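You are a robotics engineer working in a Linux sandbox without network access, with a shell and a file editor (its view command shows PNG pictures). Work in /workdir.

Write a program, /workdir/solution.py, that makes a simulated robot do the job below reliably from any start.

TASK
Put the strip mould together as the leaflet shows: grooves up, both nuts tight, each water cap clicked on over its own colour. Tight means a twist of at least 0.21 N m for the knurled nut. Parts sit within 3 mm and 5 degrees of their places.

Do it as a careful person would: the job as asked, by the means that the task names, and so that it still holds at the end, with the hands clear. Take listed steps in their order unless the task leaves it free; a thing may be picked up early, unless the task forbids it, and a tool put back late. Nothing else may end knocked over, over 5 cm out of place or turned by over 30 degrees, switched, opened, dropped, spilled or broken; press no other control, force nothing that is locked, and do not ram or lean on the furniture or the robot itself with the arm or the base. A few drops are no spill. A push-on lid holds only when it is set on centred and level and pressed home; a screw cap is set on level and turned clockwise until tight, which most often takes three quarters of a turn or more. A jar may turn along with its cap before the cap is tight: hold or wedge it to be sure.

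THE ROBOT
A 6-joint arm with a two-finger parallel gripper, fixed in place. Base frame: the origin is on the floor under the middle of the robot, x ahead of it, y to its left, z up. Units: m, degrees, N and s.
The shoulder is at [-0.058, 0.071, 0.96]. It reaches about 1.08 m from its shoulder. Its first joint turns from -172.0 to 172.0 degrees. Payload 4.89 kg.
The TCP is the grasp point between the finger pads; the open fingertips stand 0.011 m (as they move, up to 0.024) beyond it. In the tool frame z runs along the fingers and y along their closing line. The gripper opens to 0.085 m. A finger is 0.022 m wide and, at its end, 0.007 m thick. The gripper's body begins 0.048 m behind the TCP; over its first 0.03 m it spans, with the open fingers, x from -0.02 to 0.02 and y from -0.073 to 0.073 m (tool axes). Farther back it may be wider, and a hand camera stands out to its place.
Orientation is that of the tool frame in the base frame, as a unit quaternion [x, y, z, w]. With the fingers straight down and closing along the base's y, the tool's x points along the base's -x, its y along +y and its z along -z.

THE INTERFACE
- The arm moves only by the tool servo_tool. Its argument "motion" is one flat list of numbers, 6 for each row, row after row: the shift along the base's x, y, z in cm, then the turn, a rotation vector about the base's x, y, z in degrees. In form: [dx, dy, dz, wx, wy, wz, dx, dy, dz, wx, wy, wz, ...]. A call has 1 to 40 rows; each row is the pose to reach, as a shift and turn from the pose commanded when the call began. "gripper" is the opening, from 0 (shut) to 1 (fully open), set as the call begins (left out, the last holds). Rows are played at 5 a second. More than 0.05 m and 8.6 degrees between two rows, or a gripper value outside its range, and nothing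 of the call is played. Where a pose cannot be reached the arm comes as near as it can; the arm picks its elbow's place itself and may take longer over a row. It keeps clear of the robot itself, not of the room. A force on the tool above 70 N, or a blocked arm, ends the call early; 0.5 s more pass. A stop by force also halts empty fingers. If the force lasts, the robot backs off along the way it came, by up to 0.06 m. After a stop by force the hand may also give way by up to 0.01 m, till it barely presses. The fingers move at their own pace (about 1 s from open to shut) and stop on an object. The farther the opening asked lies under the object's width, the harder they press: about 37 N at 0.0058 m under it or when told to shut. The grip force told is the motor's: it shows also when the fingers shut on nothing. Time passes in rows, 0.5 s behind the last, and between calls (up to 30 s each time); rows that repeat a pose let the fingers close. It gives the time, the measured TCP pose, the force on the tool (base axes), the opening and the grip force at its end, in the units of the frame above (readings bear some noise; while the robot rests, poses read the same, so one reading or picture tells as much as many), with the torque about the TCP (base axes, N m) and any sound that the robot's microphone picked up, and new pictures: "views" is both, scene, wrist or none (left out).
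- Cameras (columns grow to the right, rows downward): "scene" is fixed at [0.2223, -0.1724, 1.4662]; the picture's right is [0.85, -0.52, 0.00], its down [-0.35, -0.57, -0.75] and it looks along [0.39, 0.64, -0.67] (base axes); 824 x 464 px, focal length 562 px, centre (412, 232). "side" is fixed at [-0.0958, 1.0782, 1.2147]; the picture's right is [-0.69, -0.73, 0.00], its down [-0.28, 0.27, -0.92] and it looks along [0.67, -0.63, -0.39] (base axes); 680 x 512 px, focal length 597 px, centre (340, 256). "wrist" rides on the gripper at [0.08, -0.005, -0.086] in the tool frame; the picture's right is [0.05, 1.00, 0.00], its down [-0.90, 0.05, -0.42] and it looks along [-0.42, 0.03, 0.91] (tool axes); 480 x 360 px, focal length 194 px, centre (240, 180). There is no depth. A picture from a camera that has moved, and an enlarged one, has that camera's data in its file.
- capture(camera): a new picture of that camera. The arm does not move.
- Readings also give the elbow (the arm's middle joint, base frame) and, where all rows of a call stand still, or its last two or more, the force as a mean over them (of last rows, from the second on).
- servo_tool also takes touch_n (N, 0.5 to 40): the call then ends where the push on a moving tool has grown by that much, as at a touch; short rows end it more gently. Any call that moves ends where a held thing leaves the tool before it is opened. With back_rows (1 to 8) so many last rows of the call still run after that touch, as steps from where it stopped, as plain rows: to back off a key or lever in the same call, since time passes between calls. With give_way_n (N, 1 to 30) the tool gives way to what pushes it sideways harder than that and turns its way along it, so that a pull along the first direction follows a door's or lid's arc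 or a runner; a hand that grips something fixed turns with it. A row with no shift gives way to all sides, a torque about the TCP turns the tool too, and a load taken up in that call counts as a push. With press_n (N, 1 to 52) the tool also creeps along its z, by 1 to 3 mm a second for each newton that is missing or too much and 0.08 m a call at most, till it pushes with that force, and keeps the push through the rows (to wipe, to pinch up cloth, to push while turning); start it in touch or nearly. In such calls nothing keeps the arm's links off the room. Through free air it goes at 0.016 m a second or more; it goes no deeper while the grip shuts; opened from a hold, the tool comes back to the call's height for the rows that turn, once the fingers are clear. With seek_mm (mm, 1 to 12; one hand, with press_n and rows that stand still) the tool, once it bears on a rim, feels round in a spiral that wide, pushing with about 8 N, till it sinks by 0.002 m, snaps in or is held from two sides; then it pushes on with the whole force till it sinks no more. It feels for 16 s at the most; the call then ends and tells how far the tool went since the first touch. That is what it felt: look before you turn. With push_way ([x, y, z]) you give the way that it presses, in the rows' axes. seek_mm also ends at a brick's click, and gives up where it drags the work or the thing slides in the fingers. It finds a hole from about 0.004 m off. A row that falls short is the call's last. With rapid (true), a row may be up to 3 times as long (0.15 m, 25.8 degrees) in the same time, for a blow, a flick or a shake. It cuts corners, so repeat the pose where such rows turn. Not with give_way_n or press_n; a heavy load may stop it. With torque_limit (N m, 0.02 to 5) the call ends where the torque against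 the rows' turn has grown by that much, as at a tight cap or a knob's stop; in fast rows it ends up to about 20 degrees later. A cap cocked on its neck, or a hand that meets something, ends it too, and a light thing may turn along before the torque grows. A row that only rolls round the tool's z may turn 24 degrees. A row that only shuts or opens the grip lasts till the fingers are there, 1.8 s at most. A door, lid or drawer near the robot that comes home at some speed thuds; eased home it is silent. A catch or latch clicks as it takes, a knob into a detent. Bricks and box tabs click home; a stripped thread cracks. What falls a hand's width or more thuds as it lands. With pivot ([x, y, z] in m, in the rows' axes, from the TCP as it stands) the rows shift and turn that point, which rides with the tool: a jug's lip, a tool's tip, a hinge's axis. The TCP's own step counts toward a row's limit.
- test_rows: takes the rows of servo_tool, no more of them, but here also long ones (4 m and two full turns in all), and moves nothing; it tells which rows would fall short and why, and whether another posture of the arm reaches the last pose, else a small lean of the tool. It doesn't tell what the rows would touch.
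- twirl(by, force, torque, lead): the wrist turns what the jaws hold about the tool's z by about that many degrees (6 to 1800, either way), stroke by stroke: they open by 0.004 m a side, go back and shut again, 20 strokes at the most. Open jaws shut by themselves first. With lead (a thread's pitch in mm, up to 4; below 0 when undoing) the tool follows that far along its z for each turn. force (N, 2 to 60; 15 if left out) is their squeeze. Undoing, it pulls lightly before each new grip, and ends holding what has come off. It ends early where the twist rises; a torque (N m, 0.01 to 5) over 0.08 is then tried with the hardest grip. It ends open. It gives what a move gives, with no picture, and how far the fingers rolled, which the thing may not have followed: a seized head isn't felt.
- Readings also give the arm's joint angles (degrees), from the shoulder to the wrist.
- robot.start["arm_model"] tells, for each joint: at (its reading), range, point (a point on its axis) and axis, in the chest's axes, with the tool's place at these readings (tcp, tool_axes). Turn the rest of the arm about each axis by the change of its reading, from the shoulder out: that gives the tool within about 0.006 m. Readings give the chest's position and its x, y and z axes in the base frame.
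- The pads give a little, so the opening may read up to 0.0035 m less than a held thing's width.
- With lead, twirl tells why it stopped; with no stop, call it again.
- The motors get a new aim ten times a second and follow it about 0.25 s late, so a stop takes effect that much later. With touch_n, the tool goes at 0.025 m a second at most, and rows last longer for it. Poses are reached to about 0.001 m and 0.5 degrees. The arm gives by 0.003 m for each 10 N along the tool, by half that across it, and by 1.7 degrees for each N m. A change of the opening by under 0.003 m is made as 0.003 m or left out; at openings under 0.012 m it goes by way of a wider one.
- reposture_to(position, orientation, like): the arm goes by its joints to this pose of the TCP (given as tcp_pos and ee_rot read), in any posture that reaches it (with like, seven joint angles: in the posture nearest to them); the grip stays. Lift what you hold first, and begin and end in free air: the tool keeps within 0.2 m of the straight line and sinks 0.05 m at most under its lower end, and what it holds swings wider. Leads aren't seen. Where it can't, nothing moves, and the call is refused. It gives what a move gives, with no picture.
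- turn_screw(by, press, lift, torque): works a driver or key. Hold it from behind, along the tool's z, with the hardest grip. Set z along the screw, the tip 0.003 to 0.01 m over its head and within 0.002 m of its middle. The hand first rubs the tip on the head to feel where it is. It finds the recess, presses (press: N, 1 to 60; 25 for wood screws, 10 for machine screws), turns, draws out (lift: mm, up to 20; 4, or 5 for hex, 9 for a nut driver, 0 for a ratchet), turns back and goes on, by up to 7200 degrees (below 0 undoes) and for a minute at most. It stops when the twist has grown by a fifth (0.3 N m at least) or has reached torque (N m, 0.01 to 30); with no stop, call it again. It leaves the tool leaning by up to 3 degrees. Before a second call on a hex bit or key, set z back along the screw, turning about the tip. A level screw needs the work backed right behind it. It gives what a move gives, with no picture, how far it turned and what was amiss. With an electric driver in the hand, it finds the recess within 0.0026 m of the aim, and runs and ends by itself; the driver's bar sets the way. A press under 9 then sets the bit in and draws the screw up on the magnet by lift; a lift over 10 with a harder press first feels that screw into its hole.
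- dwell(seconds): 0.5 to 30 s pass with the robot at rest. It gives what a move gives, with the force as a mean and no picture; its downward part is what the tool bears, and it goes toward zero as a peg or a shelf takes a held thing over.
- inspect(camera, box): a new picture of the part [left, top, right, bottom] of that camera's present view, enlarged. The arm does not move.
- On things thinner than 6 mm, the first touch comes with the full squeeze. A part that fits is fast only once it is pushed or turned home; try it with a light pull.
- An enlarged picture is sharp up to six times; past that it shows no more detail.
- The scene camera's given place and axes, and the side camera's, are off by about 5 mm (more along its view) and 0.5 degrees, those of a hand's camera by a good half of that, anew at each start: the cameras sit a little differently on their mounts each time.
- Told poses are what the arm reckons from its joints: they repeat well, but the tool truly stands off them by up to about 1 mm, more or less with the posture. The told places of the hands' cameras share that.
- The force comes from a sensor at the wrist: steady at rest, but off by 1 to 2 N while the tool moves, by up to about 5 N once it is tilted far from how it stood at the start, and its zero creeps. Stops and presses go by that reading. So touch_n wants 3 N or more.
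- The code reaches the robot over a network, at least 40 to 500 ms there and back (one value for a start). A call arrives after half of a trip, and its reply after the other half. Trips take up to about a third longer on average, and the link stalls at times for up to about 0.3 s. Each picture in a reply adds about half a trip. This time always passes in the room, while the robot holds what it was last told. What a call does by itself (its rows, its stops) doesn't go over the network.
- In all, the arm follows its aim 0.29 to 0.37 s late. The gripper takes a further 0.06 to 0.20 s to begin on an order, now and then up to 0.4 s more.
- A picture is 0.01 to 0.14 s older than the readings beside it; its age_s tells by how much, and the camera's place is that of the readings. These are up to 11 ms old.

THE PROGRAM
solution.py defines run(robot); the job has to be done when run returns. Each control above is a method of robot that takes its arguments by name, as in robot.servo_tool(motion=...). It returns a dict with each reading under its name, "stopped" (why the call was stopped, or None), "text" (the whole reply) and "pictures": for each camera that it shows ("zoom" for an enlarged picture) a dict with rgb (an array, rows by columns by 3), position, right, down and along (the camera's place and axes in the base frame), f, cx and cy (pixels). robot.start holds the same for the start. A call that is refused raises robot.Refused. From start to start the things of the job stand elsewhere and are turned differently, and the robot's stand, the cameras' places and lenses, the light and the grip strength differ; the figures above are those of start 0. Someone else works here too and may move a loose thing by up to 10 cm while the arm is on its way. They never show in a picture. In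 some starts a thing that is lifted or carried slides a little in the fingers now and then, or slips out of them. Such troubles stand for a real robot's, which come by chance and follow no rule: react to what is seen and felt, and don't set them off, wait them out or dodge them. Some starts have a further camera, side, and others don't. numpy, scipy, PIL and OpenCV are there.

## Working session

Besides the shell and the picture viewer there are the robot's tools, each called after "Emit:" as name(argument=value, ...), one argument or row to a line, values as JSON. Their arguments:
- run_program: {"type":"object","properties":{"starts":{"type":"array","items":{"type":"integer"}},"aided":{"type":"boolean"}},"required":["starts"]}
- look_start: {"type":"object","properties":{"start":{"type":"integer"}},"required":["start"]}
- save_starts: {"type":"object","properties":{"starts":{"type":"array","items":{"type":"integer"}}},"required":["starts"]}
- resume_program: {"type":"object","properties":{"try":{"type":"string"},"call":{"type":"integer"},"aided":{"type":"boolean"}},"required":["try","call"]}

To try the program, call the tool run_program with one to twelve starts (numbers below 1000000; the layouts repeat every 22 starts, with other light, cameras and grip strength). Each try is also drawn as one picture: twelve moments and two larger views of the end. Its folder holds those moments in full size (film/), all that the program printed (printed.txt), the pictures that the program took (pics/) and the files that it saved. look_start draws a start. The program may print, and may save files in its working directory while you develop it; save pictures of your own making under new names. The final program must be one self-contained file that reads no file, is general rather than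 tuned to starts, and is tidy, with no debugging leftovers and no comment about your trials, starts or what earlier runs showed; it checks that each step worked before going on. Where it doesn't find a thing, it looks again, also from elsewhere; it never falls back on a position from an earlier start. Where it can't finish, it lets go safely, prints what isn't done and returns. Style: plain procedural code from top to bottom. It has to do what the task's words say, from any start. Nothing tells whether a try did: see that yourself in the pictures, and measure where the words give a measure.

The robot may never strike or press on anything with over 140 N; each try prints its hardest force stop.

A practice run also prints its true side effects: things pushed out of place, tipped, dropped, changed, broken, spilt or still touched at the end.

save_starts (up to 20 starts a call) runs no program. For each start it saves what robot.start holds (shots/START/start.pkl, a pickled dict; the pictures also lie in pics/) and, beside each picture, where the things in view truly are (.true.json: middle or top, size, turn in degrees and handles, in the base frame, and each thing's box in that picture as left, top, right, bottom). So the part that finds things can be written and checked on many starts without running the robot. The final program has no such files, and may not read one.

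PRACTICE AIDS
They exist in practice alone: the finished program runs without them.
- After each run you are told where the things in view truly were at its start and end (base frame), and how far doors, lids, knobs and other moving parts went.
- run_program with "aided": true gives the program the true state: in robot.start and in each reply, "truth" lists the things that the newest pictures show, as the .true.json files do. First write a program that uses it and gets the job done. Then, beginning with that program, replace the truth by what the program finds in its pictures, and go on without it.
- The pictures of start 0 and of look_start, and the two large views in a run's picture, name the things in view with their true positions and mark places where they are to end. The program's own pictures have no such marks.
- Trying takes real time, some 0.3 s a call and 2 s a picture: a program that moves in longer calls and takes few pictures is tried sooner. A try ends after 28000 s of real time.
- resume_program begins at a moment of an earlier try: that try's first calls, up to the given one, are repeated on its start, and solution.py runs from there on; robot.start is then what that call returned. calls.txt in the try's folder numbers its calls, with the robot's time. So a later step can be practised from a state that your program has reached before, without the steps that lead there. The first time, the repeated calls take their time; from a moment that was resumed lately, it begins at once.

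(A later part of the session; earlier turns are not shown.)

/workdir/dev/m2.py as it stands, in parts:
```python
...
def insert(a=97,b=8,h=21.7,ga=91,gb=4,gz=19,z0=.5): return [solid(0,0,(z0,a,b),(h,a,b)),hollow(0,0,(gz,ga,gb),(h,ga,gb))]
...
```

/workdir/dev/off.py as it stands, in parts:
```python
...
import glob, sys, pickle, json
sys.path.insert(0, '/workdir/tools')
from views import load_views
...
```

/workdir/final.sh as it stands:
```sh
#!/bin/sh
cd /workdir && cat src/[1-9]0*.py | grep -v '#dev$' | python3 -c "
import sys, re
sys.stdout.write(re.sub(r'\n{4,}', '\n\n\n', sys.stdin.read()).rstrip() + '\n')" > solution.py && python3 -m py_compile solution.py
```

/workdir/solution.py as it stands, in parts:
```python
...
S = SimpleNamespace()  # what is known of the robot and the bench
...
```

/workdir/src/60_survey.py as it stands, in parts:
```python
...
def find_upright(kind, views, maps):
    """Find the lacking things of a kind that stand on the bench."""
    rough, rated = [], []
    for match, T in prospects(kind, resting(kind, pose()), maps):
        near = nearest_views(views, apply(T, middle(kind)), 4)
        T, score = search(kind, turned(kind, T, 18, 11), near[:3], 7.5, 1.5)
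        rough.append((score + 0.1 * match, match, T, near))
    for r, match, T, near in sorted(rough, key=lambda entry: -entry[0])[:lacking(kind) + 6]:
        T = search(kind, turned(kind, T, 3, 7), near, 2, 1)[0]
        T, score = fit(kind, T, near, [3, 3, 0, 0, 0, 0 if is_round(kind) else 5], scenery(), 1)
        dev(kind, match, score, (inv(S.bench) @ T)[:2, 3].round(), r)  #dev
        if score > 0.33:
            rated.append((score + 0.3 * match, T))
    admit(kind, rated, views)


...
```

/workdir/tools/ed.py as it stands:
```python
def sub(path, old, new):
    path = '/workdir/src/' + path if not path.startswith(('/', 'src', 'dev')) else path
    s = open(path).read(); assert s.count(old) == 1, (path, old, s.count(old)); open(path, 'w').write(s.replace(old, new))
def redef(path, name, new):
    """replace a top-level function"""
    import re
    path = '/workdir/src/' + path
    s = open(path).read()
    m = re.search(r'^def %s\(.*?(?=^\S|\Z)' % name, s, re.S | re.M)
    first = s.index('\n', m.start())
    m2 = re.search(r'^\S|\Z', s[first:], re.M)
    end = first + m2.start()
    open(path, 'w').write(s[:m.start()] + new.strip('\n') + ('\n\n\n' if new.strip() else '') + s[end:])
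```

```bash
cd /workdir && cat src/80_grip.py src/90_job.py
```

```text
# ---------------------------------------------------------------- gripping

# Height of the fingertips over a part's foot when it is held for putting in.
GRIP_HEIGHT = {"runner block": 13.5, "cavity insert": 15, "end stop": 13.5, "guide pillar": 35,
               "top plate": 1.5, "guide bush": 12.5, "sprue bush": 12.5, "locating ring": 1.5,
               "knurled nut": 4, "red cap": 4, "blue cap": 4}


def grips(kind, T, lean=0.0, height=None, shift=0.0):
    """Hand poses, each with the width it shuts on, that take the thing lying at T."""
    centre, skin = apply(T, middle(kind)), apply(T, edges(kind, 2)[0])
    height = GRIP_HEIGHT[kind] * S.scale if height is None else height
    height += T[2, 3] - resting(kind, T)[2, 3] + 11 * abs(np.sin(np.radians(lean)))
    level_axis = T[:3, 0 if abs(T[2, 2]) > 0.99 or not is_round(kind) and abs(T[2, 0]) < 0.9 else 2]
    found = []
    for yaw in heading(level_axis) + np.arange(0, 360, 15 if is_round(kind, T) else 90):
        H = hand_down(apply(pose(*centre[:2], height, yaw), [shift, 0, 0]), yaw, lean)
        width = np.ptp(skin @ H[:3, 1])
        if width < 70:
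            found.append((H @ pose(z=-tip_length(width)), width))
    return found


def bite(kind, grip, width):
    """How far the pads reach over the thing when it sits so in the hand."""
    pad = np.array(list(product(range(-11, 12), [width / 2 - 0.15], tip_length(width) - np.arange(30))))
    touched = pad[outside(kind, apply(inv(grip), pad)) < 0]
    return norm(np.ptp(touched, axis=0)) if len(touched) else 0.0


def room_for(H, width, tree):
    """How freely the hand, so far open, comes to H and leaves it; below zero if it cannot."""
    way = [H, H @ pose(z=-15), H @ pose(z=-50), raised(H, 20), raised(H, 42)]
    if any(slack(T) < 1 for T in way) or any(norm(change(H, failed)) < 5 for failed in S.failed):
        return -100.0
    return clearance(way + [raised(H, 90)], width, tree)


def ease(H, width, tree):
    """A mark for a hand pose: room counts most, then an unwound wrist."""
    room = room_for(H, width, tree)
    return min(room, 8) - abs(roll_of(H)) / 100 if room > 0.5 else -np.inf


def picture_of(kind, T, margin):
    box = corners(kind)
    return look(apply(T, box + np.sign(box - middle(kind)) * margin), 4 if is_long(kind) else 1)


def is_there(thing, reach):
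    """Look at a thing where it is thought to be; if it is there, take over its exact pose."""
    kind, T, others = thing.kind, thing.pose, scenery(thing)
    views = [picture_of(kind, T, reach)]
    T = search(kind, turned(kind, T, reach / 2, 7), views, reach, 0.75, others)[0]
    T, score = fit(kind, T, views, [3, 3, 0, 0, 0, 0 if is_round(kind, T) else 5], others, 1)
    dev('there', kind, score, change(inv(S.base) @ thing.pose, inv(S.base) @ T).round(2))  #dev
    if score > 0.31:
        thing.pose = T
    return score > 0.31


def sight_load():
    """See how the part sits in the fingers."""
    kind, axes, others = S.held.kind, S.hand[:3, :3], scenery(S.held)
    T, long = S.hand @ S.grip, is_long(kind)
    views = [picture_of(kind, T, 5)]
    kept, kept_score = fit(kind, T, views, [0.5, 0.5, 0.02, 0.5 * long, 0.05, long], others, 0.5, axes)
    pads = S.hand @ pose(z=tip_length(S.width) - 5)
    guesses = [pads @ pose(pitch=tilt) @ inv(pads) @ T for tilt in np.linspace(-1, 1, 13) * (9 if long else 24)]
    T = search(kind, guesses, views, 9, 0.75, others, axes.T[[0, 2]])[0]
    T, score = fit(kind, T, views, [2, 1, 3, long, 4, long], others, 1, axes)
    dev('load', kind, kept_score, change(S.grip, inv(S.hand) @ kept).round(2), score, change(S.grip, inv(S.hand) @ T).round(2))  #dev
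    if max(score, kept_score) < 0.28:
        raise Trouble(f"the {kind} is not seen in the fingers")
    S.grip = inv(S.hand) @ (T if score > kept_score + (0.05 if long else 0.12) else kept)


def opening(kind, grip, width):
    """How far the fingers open to pass down either side of the thing."""
    skin = apply(grip, surface(kind))
    between = (abs(skin[:, 0]) < 14) & (skin[:, 2] < tip_length(width) + 3)
    return max(width + 10, 2 * abs(skin[between, 1]).max(initial=0) + 6)


def underside(H, width):
    """The height of the hand's lowest point."""
    balls = hand_balls(width)
    return (apply(H, balls[:, :3])[:, 2] - balls[:, 3]).min()


def pick(thing, H, width, askew=None):
    """Take the thing with the hand at H; set askew from there, the fingers turn it as they shut."""
    kind, wanted = thing.kind, inv(H) @ thing.pose
    offset = np.eye(4) if askew is None else askew
    S.failed.append(H @ offset)  # until it has worked
    travel(H @ offset @ pose(z=-50), opening(kind, inv(offset) @ wanted, width))
    if not is_there(thing, 8):
        raise Trouble(f"the {kind} is not where it was")
    H = thing.pose @ inv(wanted) @ offset
    if not slide(H, step=5, touch_n=6):
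        raise Trouble("the fingers met something")
    play([H], width=0)
    if not -4 < S.width - width < (2.5 if askew is None else 8):
        let_go(12)
        raise Trouble(f"the fingers did not shut on the {kind}")
    grip = inv(S.hand @ inv(offset)) @ thing.pose
    grip[1, 3] -= apply(grip, middle(kind))[1]
    thing.pose = S.hand @ grip
    if askew is None and is_there(thing, 2):
        grip = inv(S.hand) @ thing.pose
    if not is_long(kind):  # the pads square it up
        grip[:3, :3] = wanted[:3, :3]
    S.held, S.grip, S.taken = thing, grip, (S.hand @ grip, grip)
    dev('grip', S.width - width, change(wanted, S.grip).round(2))  #dev
    if not slide(raised(S.aim, 18 if kind == "guide pillar" else 8), step=4):
        raise Trouble(f"the {kind} did not come along")


def let_go(by=8):
    play([S.aim], width=S.width + by)
    if S.held:
        S.held.pose = S.hand @ S.grip
    S.held = None


def back_off(by=45):
    slide(within_reach(S.aim @ pose(z=-by), 0), step=12, rest=1)


def free_spot(thing, rest, grip, width):
    """The nearest pose on the bench where the held thing can be left, and gripped again with ease."""
    kind, tree = thing.kind, obstacles(thing)
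    card = cKDTree(apply(things("leaflet")[0].pose, surface("leaflet"))[:, :2])
    spots = apply(raised(S.bench, -7), cells()[::8, ::8].reshape(-1, 3))
    spots = spots[is_on_bench(spots, 1) & (tree.query(spots + [0, 0, 7])[0] > 32) & (card.query(spots[:, :2])[0] > 80)]
    skin = edges(kind, 6)[0]
    for spot in sorted(spots, key=lambda spot: norm(spot - thing.pose[:3, 3])):
        if slack(tool_pose(spot + [0, 0, 100], np.array([0, 0, -1]), 0)) < 12:
            continue
        rated = []
        for yaw in range(0, 360, 20):
            T = pose(*spot, yaw) @ rest
            points = apply(T, skin)
            if (tree.query(points)[0].min() > 10 and is_on_bench((points + spot) / 2, 1).all()
                    and room_for(T @ inv(grip), width + 10, tree) > 5):
                rated.append((abs(roll_of(T @ inv(grip)) - roll_of(thing.pose @ inv(grip))), T))
        for _, T in sorted(rated, key=lambda entry: entry[0]):
            if any((room_for(H, w + 12, tree) > 6 for H, w in grips(kind, T)) if T[2, 2] > 0.99
                   else regrips(kind, T, tree, 3)):
                return T


def set_down(T):
    """Stand the held part at T."""
    thing = S.held
    travel(raised(T, 27) @ inv(S.grip))
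    if extent(thing.kind).max() > 50:
        sight_load()
        slide(raised(T, 24) @ inv(S.grip))
    slide(raised(T, -1.5) @ inv(S.grip), step=3, touch_n=5)
    if (S.hand @ S.grip)[2, 3] > T[2, 3] + 9:
        raise Trouble(f"the {thing.kind} met something")
    let_go(10)
    thing.pose = T
    back_off()


def awkward_grips(kind, T):
    """Leaning, shifted and askew grips on the thing lying at T, the plainest first."""
    long, upright = is_long(kind), T[2, 2] > 0.99
    shifts = (0, -15, -30) if extent(kind).max() > 50 else (0, 4, 8, -4)
    skews = (0, 8, -8, 16, -16, 24, -24) if long else range(-45, 46, 15)
    if is_round(kind) or not upright:
        skews = (0,)
    halfway = apply(resting(kind, T), middle(kind))[2]
    heights = (1.5,) if upright or halfway < 15 else (halfway - 13, halfway + 1)
    for lean, skew, shift, height in sorted(product(range(-48, 49, 8), skews, shifts, heights), key=lambda way:
                                            (way[0] / 30) ** 2 + abs(way[1]) / 8 + abs(way[2]) / 20):
        for H, width in grips(kind, T, lean, height + 0.3 * abs(skew) * long, shift * np.sign(lean)):
            if long:
                about = pose(z=apply(inv(H) @ T, middle(kind))[2], pitch=90)
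            else:
                about = inv(H) @ pose(*apply(T, middle(kind)))
            if skew == 0:
                yield H, width, None
            elif width < 20:
                yield H, width, about @ pose(yaw=skew) @ inv(about)


def canted_grips(kind, T):
    """Grips on the very edge of a narrow, upright part, the hand canted sideways to pass an obstacle."""
    length, width, _ = extent(kind)
    if T[2, 2] < 0.99 or width > 35:
        return
    skews, yaws = ((0,), range(0, 360, 5)) if is_round(kind) else ((0, 8, -8, 16, -16), (0, 180))
    ways = product(skews, (-32, -28, -24, -16, -8, 8, 16, 24, 28, 32), range(0, 49, 8), (7, 2), yaws)
    for skew, cant, lean, inward, yaw in sorted(ways, key=lambda way: norm(way[:2])):
        edge = T @ pose(yaw=yaw) @ pose(inward - length / 2, 0, 10)
        hand = hand_down([0, 0, 0], 0, lean) @ pose(z=-tip_length(width))
        start = edge @ pose(yaw=skew, roll=cant) @ hand
        if slack(start) < 0:
            continue
        lift = S.table + 2 - underside(start, opening(kind, inv(start) @ T, width))
        if min(bite(kind, pose(yaw=side) @ inv(raised(start, lift)) @ T, width) for side in (0, 180)) > 6:
            H = edge @ pose(roll=0.4 * cant) @ hand  # the part tilts only some of the way with the pads
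            yield raised(H, lift), width, inv(H) @ start


def righted(kind, T, H):
    """The part, held at H, tipped with the hand toward upright; None if this grip gains nothing.

    A long part on its side has to go by way of its end.
    """
    def uprightness(U):
        return U[2, 2] - 0.6 * abs(U[2, 1]) * is_long(kind)

    tilt = angle_between(T[:3, 2], [0, 0, 1])
    for turn in (tilt, -tilt, 90, -90):
        tipped = H @ pose(pitch=turn)
        U = tipped @ inv(H) @ T
        rests = abs(U[2, :3]).max() > 0.999 or is_round(kind) and abs(U[2, 2]) < 0.03
        if tipped[2, 2] < -0.6 and rests and (U[2, 2] > 0.99 or uprightness(U) > uprightness(T) + 0.5):
            return resting(kind, U)


def regrips(kind, T, tree, room, source=awkward_grips, as_it_lies=False):
    """The grips with so much room by which the part at T can be set down anew, and how it rests then."""
    for H, width, askew in source(kind, T):
        grip, start = inv(H) @ T, H if askew is None else H @ askew
        if slack(start) < 0 or abs(roll_of(start)) > 165 or bite(kind, grip, width) < 4 + room:
            continue
        rest = resting(kind, T) if as_it_lies else righted(kind, T, H)
        if (rest is not None and underside(rest @ inv(grip), width) > 1
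                and room_for(start, opening(kind, inv(start) @ T, width), tree) > room):
            yield H, width, askew, rest


def bring_round(loose):
    """Set one of the parts, which lie too far out, hemmed in or on the wrong face, down anew."""
    means = (awkward_grips, False), (canted_grips, False), (awkward_grips, True)
    loose = sorted(loose, key=lambda thing: norm(thing.pose[:3, 3] - S.shoulder))
    for (source, as_it_lies), room, thing in product(means, (4, 2, 0.5), loose):
        kind, T = thing.kind, thing.pose
        for H, width, askew, rest in islice(regrips(kind, T, obstacles(thing), room, source, as_it_lies), 3):
            spot = free_spot(thing, rest, inv(H) @ T, width)
            if spot is not None:
                dev('bring', kind, source.__name__, as_it_lies, angle_between(H[:3, 2], [0, 0, -1]), None if askew is None else change(np.eye(4), askew).round(), room, roll_of(H), (inv(S.base) @ T)[:2, 3].round(), (inv(S.base) @ spot)[:2, 3].round(), T[2, :3].round(1), spot[2, :3].round(1))  #dev
                pick(thing, H, width, askew)
                return set_down(spot)
    S.failed = []
    raise Trouble(f"the {loose[0].kind} cannot be gripped")


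# ---------------------------------------------------------------- putting in

# How far a part goes down from where it first meets its guide, and how far short of its
# seat it may stop and yet be caught by the guide.
TRAVEL = {"runner block": (12, 7.5), "cavity insert": (12, 9.3), "end stop": (12, 7.5), "guide pillar": (12, 6),
          "top plate": (35, 12), "guide bush": (34, 7.5), "sprue bush": (11, 7.5), "locating ring": (11, 6.5),
          "knurled nut": (15, 12), "red cap": (12, 7), "blue cap": (12, 7)}


def direct_plan(kind, loose, seat):
    """The loose part and the grip with which it goes straight to its seat, if there is one."""
    for lean in (0,) if kind == "knurled nut" else (0, 6, -6, 12, -12):
        plans = []
        for thing in loose:
            if thing.pose[2, 2] < 0.99:
                continue
            tree = obstacles(thing)
            early = 9 if kind == "cavity insert" else 2
            starts = [(ease(H, w + 12, tree), H, w) for H, w in grips(kind, thing.pose, lean)]
            ends = [(ease(raised(H, early), w + 8, tree), H, w) for H, w in grips(kind, seat, lean)]
            for (first, H, width), (second, goal, other_width) in product(starts, ends):
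                if first + second > -np.inf and abs(width - other_width) < 2:
                    plans.append((first + second - width / 15, thing, H, width, goal @ inv(H) @ thing.pose))
        if plans:
            dev('plan', lean, max(plan[0] for plan in plans))  #dev
            return max(plans, key=lambda plan: plan[0])[1:]


def sight_base(point):
    """See exactly where the mould is, round a point of it."""
    view = look(point + np.array(list(product((-70, 70), (-70, 70), (0,)))), 4)
    S.held.pose = S.hand @ S.grip
    others = scenery(S.things[0])
    T = search("base", [S.base], [view], 3, 0.75, others)[0]
    T, score = fit("base", T, [view], [2, 2, 0.02, 0, 0, 0.3], others, 1)
    dev('base', score, change(np.eye(4), inv(S.base) @ T).round(2))  #dev
    if score < 0.28:
        raise Trouble("the mould is not where it was")
    move_base(raised(T, S.table - T[2, 3]))


def lower_in(place):
    """Lower the held part into its place on the mould; returns how far short it stopped."""
    kind = S.held.kind
    depth, caught = np.array(TRAVEL[kind]) * S.scale
    for nudge in ((0, 0), (0, 0), (1.2, 0), (-1.2, 0), (0, 1.2), (0, -1.2), (2.4, 0), (-2.4, 0)):
        sight_load()
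        sight_base((S.base @ place)[:3, 3])
        goal = S.base @ place @ inv(S.grip) @ pose(*nudge)
        slide(raised(goal, depth + 3))
        slide(raised(goal, -2), step=2, touch_n=10)
        if is_long(kind):  # an end that catches tilts it in the fingers
            sight_load()
        short = (apply(S.hand @ S.grip, corners(kind)) - apply(S.base @ place, corners(kind)))[:, 2].max()
        if not is_long(kind):
            short = S.hand[2, 3] - goal[2, 3]
        dev('LOWERED', kind, nudge, change(inv(S.base) @ goal, inv(S.base) @ S.hand).round(2), short)  #dev
        if short < caught:
            return short
        slide(raised(goal, depth + 5), step=6, rest=1)
    raise Trouble(f"the {kind} does not go in")


def press(thing, force):
    """Press a part with the fingertips till it snaps in or bears the force; returns its height over its seat."""
    width = {"guide bush": 16, "locating ring": 27}.get(thing.kind, 0) * S.scale
    top = apply(thing.pose, [0, 0, corners(thing.kind)[:, 2].max()])
    tree = obstacles(thing)
    yaws = heading(thing.pose[:, 0]) + np.arange(0, 360, 15 if is_round(thing.kind) else 180)
    H = max((hand_down(top + [0, 0, 0.1 * abs(lean)], yaw, lean) @ pose(z=-tip_length(width))
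             for yaw in yaws for lean in (0, 6, -6, 12, -12)),
            key=lambda H: ease(raised(H, 8), width, tree) - norm(change(S.aim, H)[3:]) / 100 - 50 * abs(H[2, 0]))
    back_off(35)
    play(swing(S.aim, raised(H, 22)) + [raised(H, 22)] * 3, width)
    slide(raised(H, -4), step=2, touch_n=10)
    for _ in range(11):
        if S.clicked or S.force[2] > force or not slide(raised(S.aim, -3.5), rest=2):
            break
    height = S.hand[2, 3] - H[2, 3]
    dev('PRESSED', thing.kind, S.force[2], height, S.clicked)  #dev
    slide(raised(H, 12), step=6)
    return height


def tighten(short):
    """Run the gripped nut, so far short of its seat, down its stud until it takes the twist."""
    torque = float(np.clip(0.0115 * S.reply["grip_force"], 0.26, 0.32))  # short of where the pads slip
    goal, S.held = raised(S.hand, -short), None
    for _ in range(8):
        note(S.robot.twirl(by=1800, force=20, torque=torque, lead=float(np.clip(short / 2.5, 0.1, 1.5))))
        S.aim, S.steady = S.hand.copy(), 0
        dev_move([S.aim], {})  #dev
        short = max(0, short - 1.4 * S.reply["fingers rolled"] / 360)
        if S.reply["stopped"]:
            break
        slide(tool_pose(goal[:3, 3] + [0, 0, short], np.array([0, 0, -1]), roll_of(S.hand)), rest=1)
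    return "torque asked for" in S.reply["text"] and short < 2


def is_seated(thing):
    """Whether the picture shows the part in its seat."""
    views = [picture_of(thing.kind, thing.pose, 6)]
    freedom = [0.5, 0.5, 0.1, 0, 0, 0 if is_round(thing.kind) else 1]
    T, score = fit(thing.kind, thing.pose, views, freedom, scenery(thing), 1)
    dev('seated', thing.kind, score, change(inv(S.base) @ thing.pose, inv(S.base) @ T).round(2))  #dev
    return score > 0.25


def fetch(kind, loose, place):
    """Take one of the loose parts over its place; returns the place, the way round that it goes in."""
    plan = direct_plan(kind, loose, S.base @ place)
    for _ in range(4):
        if plan is None:
            bring_round(loose)
            plan = direct_plan(kind, loose, S.base @ place)
    if plan is None:
        raise Trouble(f"no grip takes the {kind} to its place")
    thing, H, width, seat = plan
    pick(thing, H, width)
    travel(raised(seat, TRAVEL[kind][0] * S.scale + 8) @ inv(S.grip))
    return inv(S.base) @ seat


def lookout(x=0.0, yaw=90.0):
    """A pose from which the hand's camera overlooks the mould."""
    return within_reach(S.base @ hand_down([x, -40, 150], yaw))


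def look_at_seat(kind, place):
    """Look for a part that was left in or on its place."""
    seat, depth, views = S.base @ place, TRAVEL[kind][0] * S.scale, []
    for yaw in (60, 120):
        travel(lookout(place[0, 3] * 0.7, yaw), 85)
        views.append(picture_of(kind, raised(seat, depth / 2), 12 + depth / 2))
    T = search(kind, [raised(seat, z) for z in np.arange(0, depth + 2, 2)], views, 8, 1, scenery())[0]
    T, score = fit(kind, T, views, [3, 3, 3, 4, 4, 0 if is_round(kind) else 3], scenery(), 2)
    dev('AT SEAT', kind, score, change(place, inv(S.base) @ T).round(2))  #dev
    if score > 0.4:
        add_thing(kind, T)


def put_in(kind, place):
    """Fit a part of this kind in its place on the mould."""
    if lacking(kind):
        look_at_seat(kind, place)
    seat = S.base @ place
    loose = [thing for thing in things(kind) if not thing.fitted]
    loose = [thing for thing in loose if norm(change(seat, thing.pose)[:2]) < 15] or loose
    if not loose:
        raise Trouble(f"no {kind} is found")
    thing, S.clicked = loose[0], False
    short = thing.pose[2, 3] - seat[2, 3]
    if norm(change(seat, thing.pose)[:2]) > 2.5 or short > TRAVEL[kind][1] * S.scale:
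        place = fetch(kind, loose, place)
        thing, short = S.held, lower_in(place)
    elif kind == "knurled nut":
        H = min((H for H, _ in grips(kind, raised(seat, short))), key=lambda H: abs(roll_of(H)))
        travel(raised(H, 30), 45)
        slide(H, step=5, touch_n=6)
        play([S.aim], width=0)
    if kind == "knurled nut":
        done = tighten(short)
    else:
        let_go()
        done = short < 1.5 and not kind.endswith("cap")
    thing.pose = S.base @ place
    if kind.endswith("cap"):
        done = press(thing, 52) < 0.2 or S.clicked
    elif not done and kind != "knurled nut":
        done = any(press(thing, force) < 2 for force in (12, 40))
    back_off()
    if not (is_seated(thing) and done):
        raise Trouble(f"the {kind} is not home")
    thing.fitted, S.failed = True, []


def look_over():
    """Make sure that the parts on top are still in their places."""
    travel(lookout(), 85)
    gone = [thing for thing in S.things if thing.fitted and thing.pose[2, 3] > S.table + 14
            and thing.kind != "top plate" and not is_seated(thing)]
    for thing in gone:
        thing.fitted = False
    if gone:
        raise Trouble(f"the {gone[0].kind} has left its place")


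def read_steps(views):
    """The leaflet's steps: each part with its place on the mould."""
    places = [("runner block", 0, 0, 8), ("cavity insert", 0, 19, 8), ("cavity insert", 0, -19, 8),
              ("end stop", -109, 0, 8), ("end stop", 109, 0, 8),
              ("guide pillar", -130, 0, 8), ("guide pillar", 130, 0, 8), ("top plate", 0, 0, 30),
              ("guide bush", -130, 0, 31), ("guide bush", 130, 0, 31), ("sprue bush", 0, 0, 31),
              ("locating ring", 0, 0, 42), ("knurled nut", -62, 0, 42), ("knurled nut", 62, 0, 42)]
    for x, y in NIPPLES:
        collar = apply(S.base, [apply(pose(x, y, 18, yaw), [7, 0, 0]) * S.scale for yaw in range(0, 360, 30)])
        red, _, blue = np.median([sample(view.rgb, project(view, collar))
                                  for view in nearest_views(views, collar[0], 3)], axis=(0, 1))
        places.append(("red cap" if red > blue else "blue cap", x, y, 18.5))
    return [(kind, pose(*np.array(at) * S.scale, yaw=90 * (kind == "end stop"))) for kind, *at in places]


def open_steps():
    return [(kind, place) for kind, place in S.steps if not any(
        thing.fitted and norm(change(S.base @ place, thing.pose)[:3]) < 5 for thing in things(kind))]


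def get_clear():
    """After a mishap: put back what is still held, and lift the hand."""
    play([S.aim] * 5)
    if S.held and S.width > 5:
        slide(within_reach(raised(S.aim, 10), 0))
        came_from, S.grip = S.taken
        return set_down(came_from)
    if S.held:
        S.held, S.dropped_at = None, apply(S.hand, [0, 0, 20])[:2]
    back_off(30)


def assemble():
    """See how things stand, and do the steps that are still open."""
    if not S.things:
        find_base()
        calibrate()
    views = survey()
    take_stock(views, next((kind for kind, _ in open_steps()), None))
    S.steps = S.steps or read_steps(views)
    dev_stocked()  #dev
    for kind, place in open_steps():
        devlog('=====', kind, place[:2, 3].round())  #dev
        put_in(kind, place)
        if kind == "knurled nut":  # its jolts can shake other parts out
            look_over()
    look_over()
    back_off(80)


def run(robot):
    begin(robot)
    setbacks = []  # how many steps were open at each mishap
    while len(setbacks) < 14 and setbacks.count(len(open_steps())) < 5:
        try:
            if setbacks:
                get_clear()
            assemble()
            print("The mould is put together.")
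            return
        except (Trouble, robot.Refused) as trouble:
            devlog('TROUBLE', trouble)  #dev
            print("Setback:", trouble)
            setbacks.append(len(open_steps()))
    print("Not done:", ", ".join(kind for kind, _ in open_steps()) if S.steps else "all steps")
    try:
        get_clear()
    except (Trouble, robot.Refused):  # leave the part on whatever is under it
        slide(raised(S.aim, -150), step=4, touch_n=5)
        let_go()
        back_off()
```

```bash
cd /workdir && python3 - <<'E'
import sys
sys.path.insert(0,'/workdir/tools')
from ed import *
sub('src/60_survey.py', "for r, match, T, near in sorted(rough", "for _, match, T, near in sorted(rough")
sub('src/60_survey.py', "(inv(S.bench) @ T)[:2, 3].round(), r)  #dev", "(inv(S.bench) @ T)[:2, 3].round())  #dev")
E
./final.sh && wc -l solution.py && grep -n "dev" solution.py | head; python3 -m pyflakes solution.py 2>&1 | head; cp -r src src_bak_027; df -h /workdir | tail -1; du -sh runs; cat dev/devhooks.py
```

```text
1584 solution.py
python3.13: No module named pyflakes
/dev/vda        252G  6.1G   76G   8% /
4.5G	runs
import pickle, time, traceback, sys
np.set_printoptions(suppress=True, precision=2, linewidth=200)
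DEV = SimpleNamespace(n=0, t0=time.time(), moves=True, save=True, log=None)
def devlog(*a):
    if DEV.log is None: DEV.log = open('dev.log', 'a')
    print(*a, file=DEV.log, flush=True)
def dev(*a):
    devlog('  ', *[round(float(x), 3) if isinstance(x, (float, np.floating)) else x for x in a])
STD = ('clock', 'tcp_pos', 'ee_rot', 'wrist_force', 'torque', 'width', 'grip_force', 'joint angles', 'elbow', 'chest position', 'chest axes', 'mean force', "joints allow a turn about the tool's z of")
def dev_move(batch, options):
    r = S.reply
    extra = [l[:220] for l in r['text'].split('\n') if l.split(':')[0] not in STD]
    B = inv(S.base) if hasattr(S, 'base') else np.eye(4)
    devlog('      mv t=%.0f n=%d' % (r['clock'], len(batch)), {k: (round(v, 3) if isinstance(v, float) else v) for k, v in options.items()}, 'p', (B @ S.hand)[:3, 3].round(1), 'err', change(B @ batch[-1], B @ S.hand).round(2), 'F', (B[:3, :3] @ S.force).round(1), 'T', (B[:3, :3] @ r['torque']).round(2), 'w %.1f g %.0f' % (S.width, r['grip_force']), *extra)
def dev_view(view):
    DEV.n += 1
    view.n = DEV.n
    if DEV.save:
        d = dict(vars(view)); d['rgb'] = cv2.imencode('.jpg', view.rgb, [cv2.IMWRITE_JPEG_QUALITY, 97, cv2.IMWRITE_JPEG_SAMPLING_FACTOR, cv2.IMWRITE_JPEG_SAMPLING_FACTOR_444])[1]
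        d['state'] = dev_state()
        with open('views.pkl', 'ab') as f: pickle.dump(d, f)
    devlog('      view', DEV.n, view.rgb.shape[:2], 'f', round(view.f), 'real %.0f' % (time.time() - DEV.t0))
def dev_state():
    return {k: v for k, v in vars(S).items() if k not in ('robot', 'lens', 'reply', 'views', 'clutter', 'bare', 'tree', 'ground', 'skins')}

def dev_save(name):
    with open(name, 'wb') as f: pickle.dump(({k: v for k, v in vars(S).items() if k not in ('robot', 'reply')}, SHAPES), f)
def dev_load(robot, name):
    d, sh = pickle.load(open(name, 'rb'))
    S.__dict__.update(d); SHAPES.update(sh); S.robot = robot; note(robot.start)
def dev_stocked():
    if S.surveys == 1: dev_save('stock.pkl')
    S.steps = [s for s in S.steps if not (DEV.skip_nuts and s[0] == 'knurled nut')]
DEV.skip_nuts = False
```

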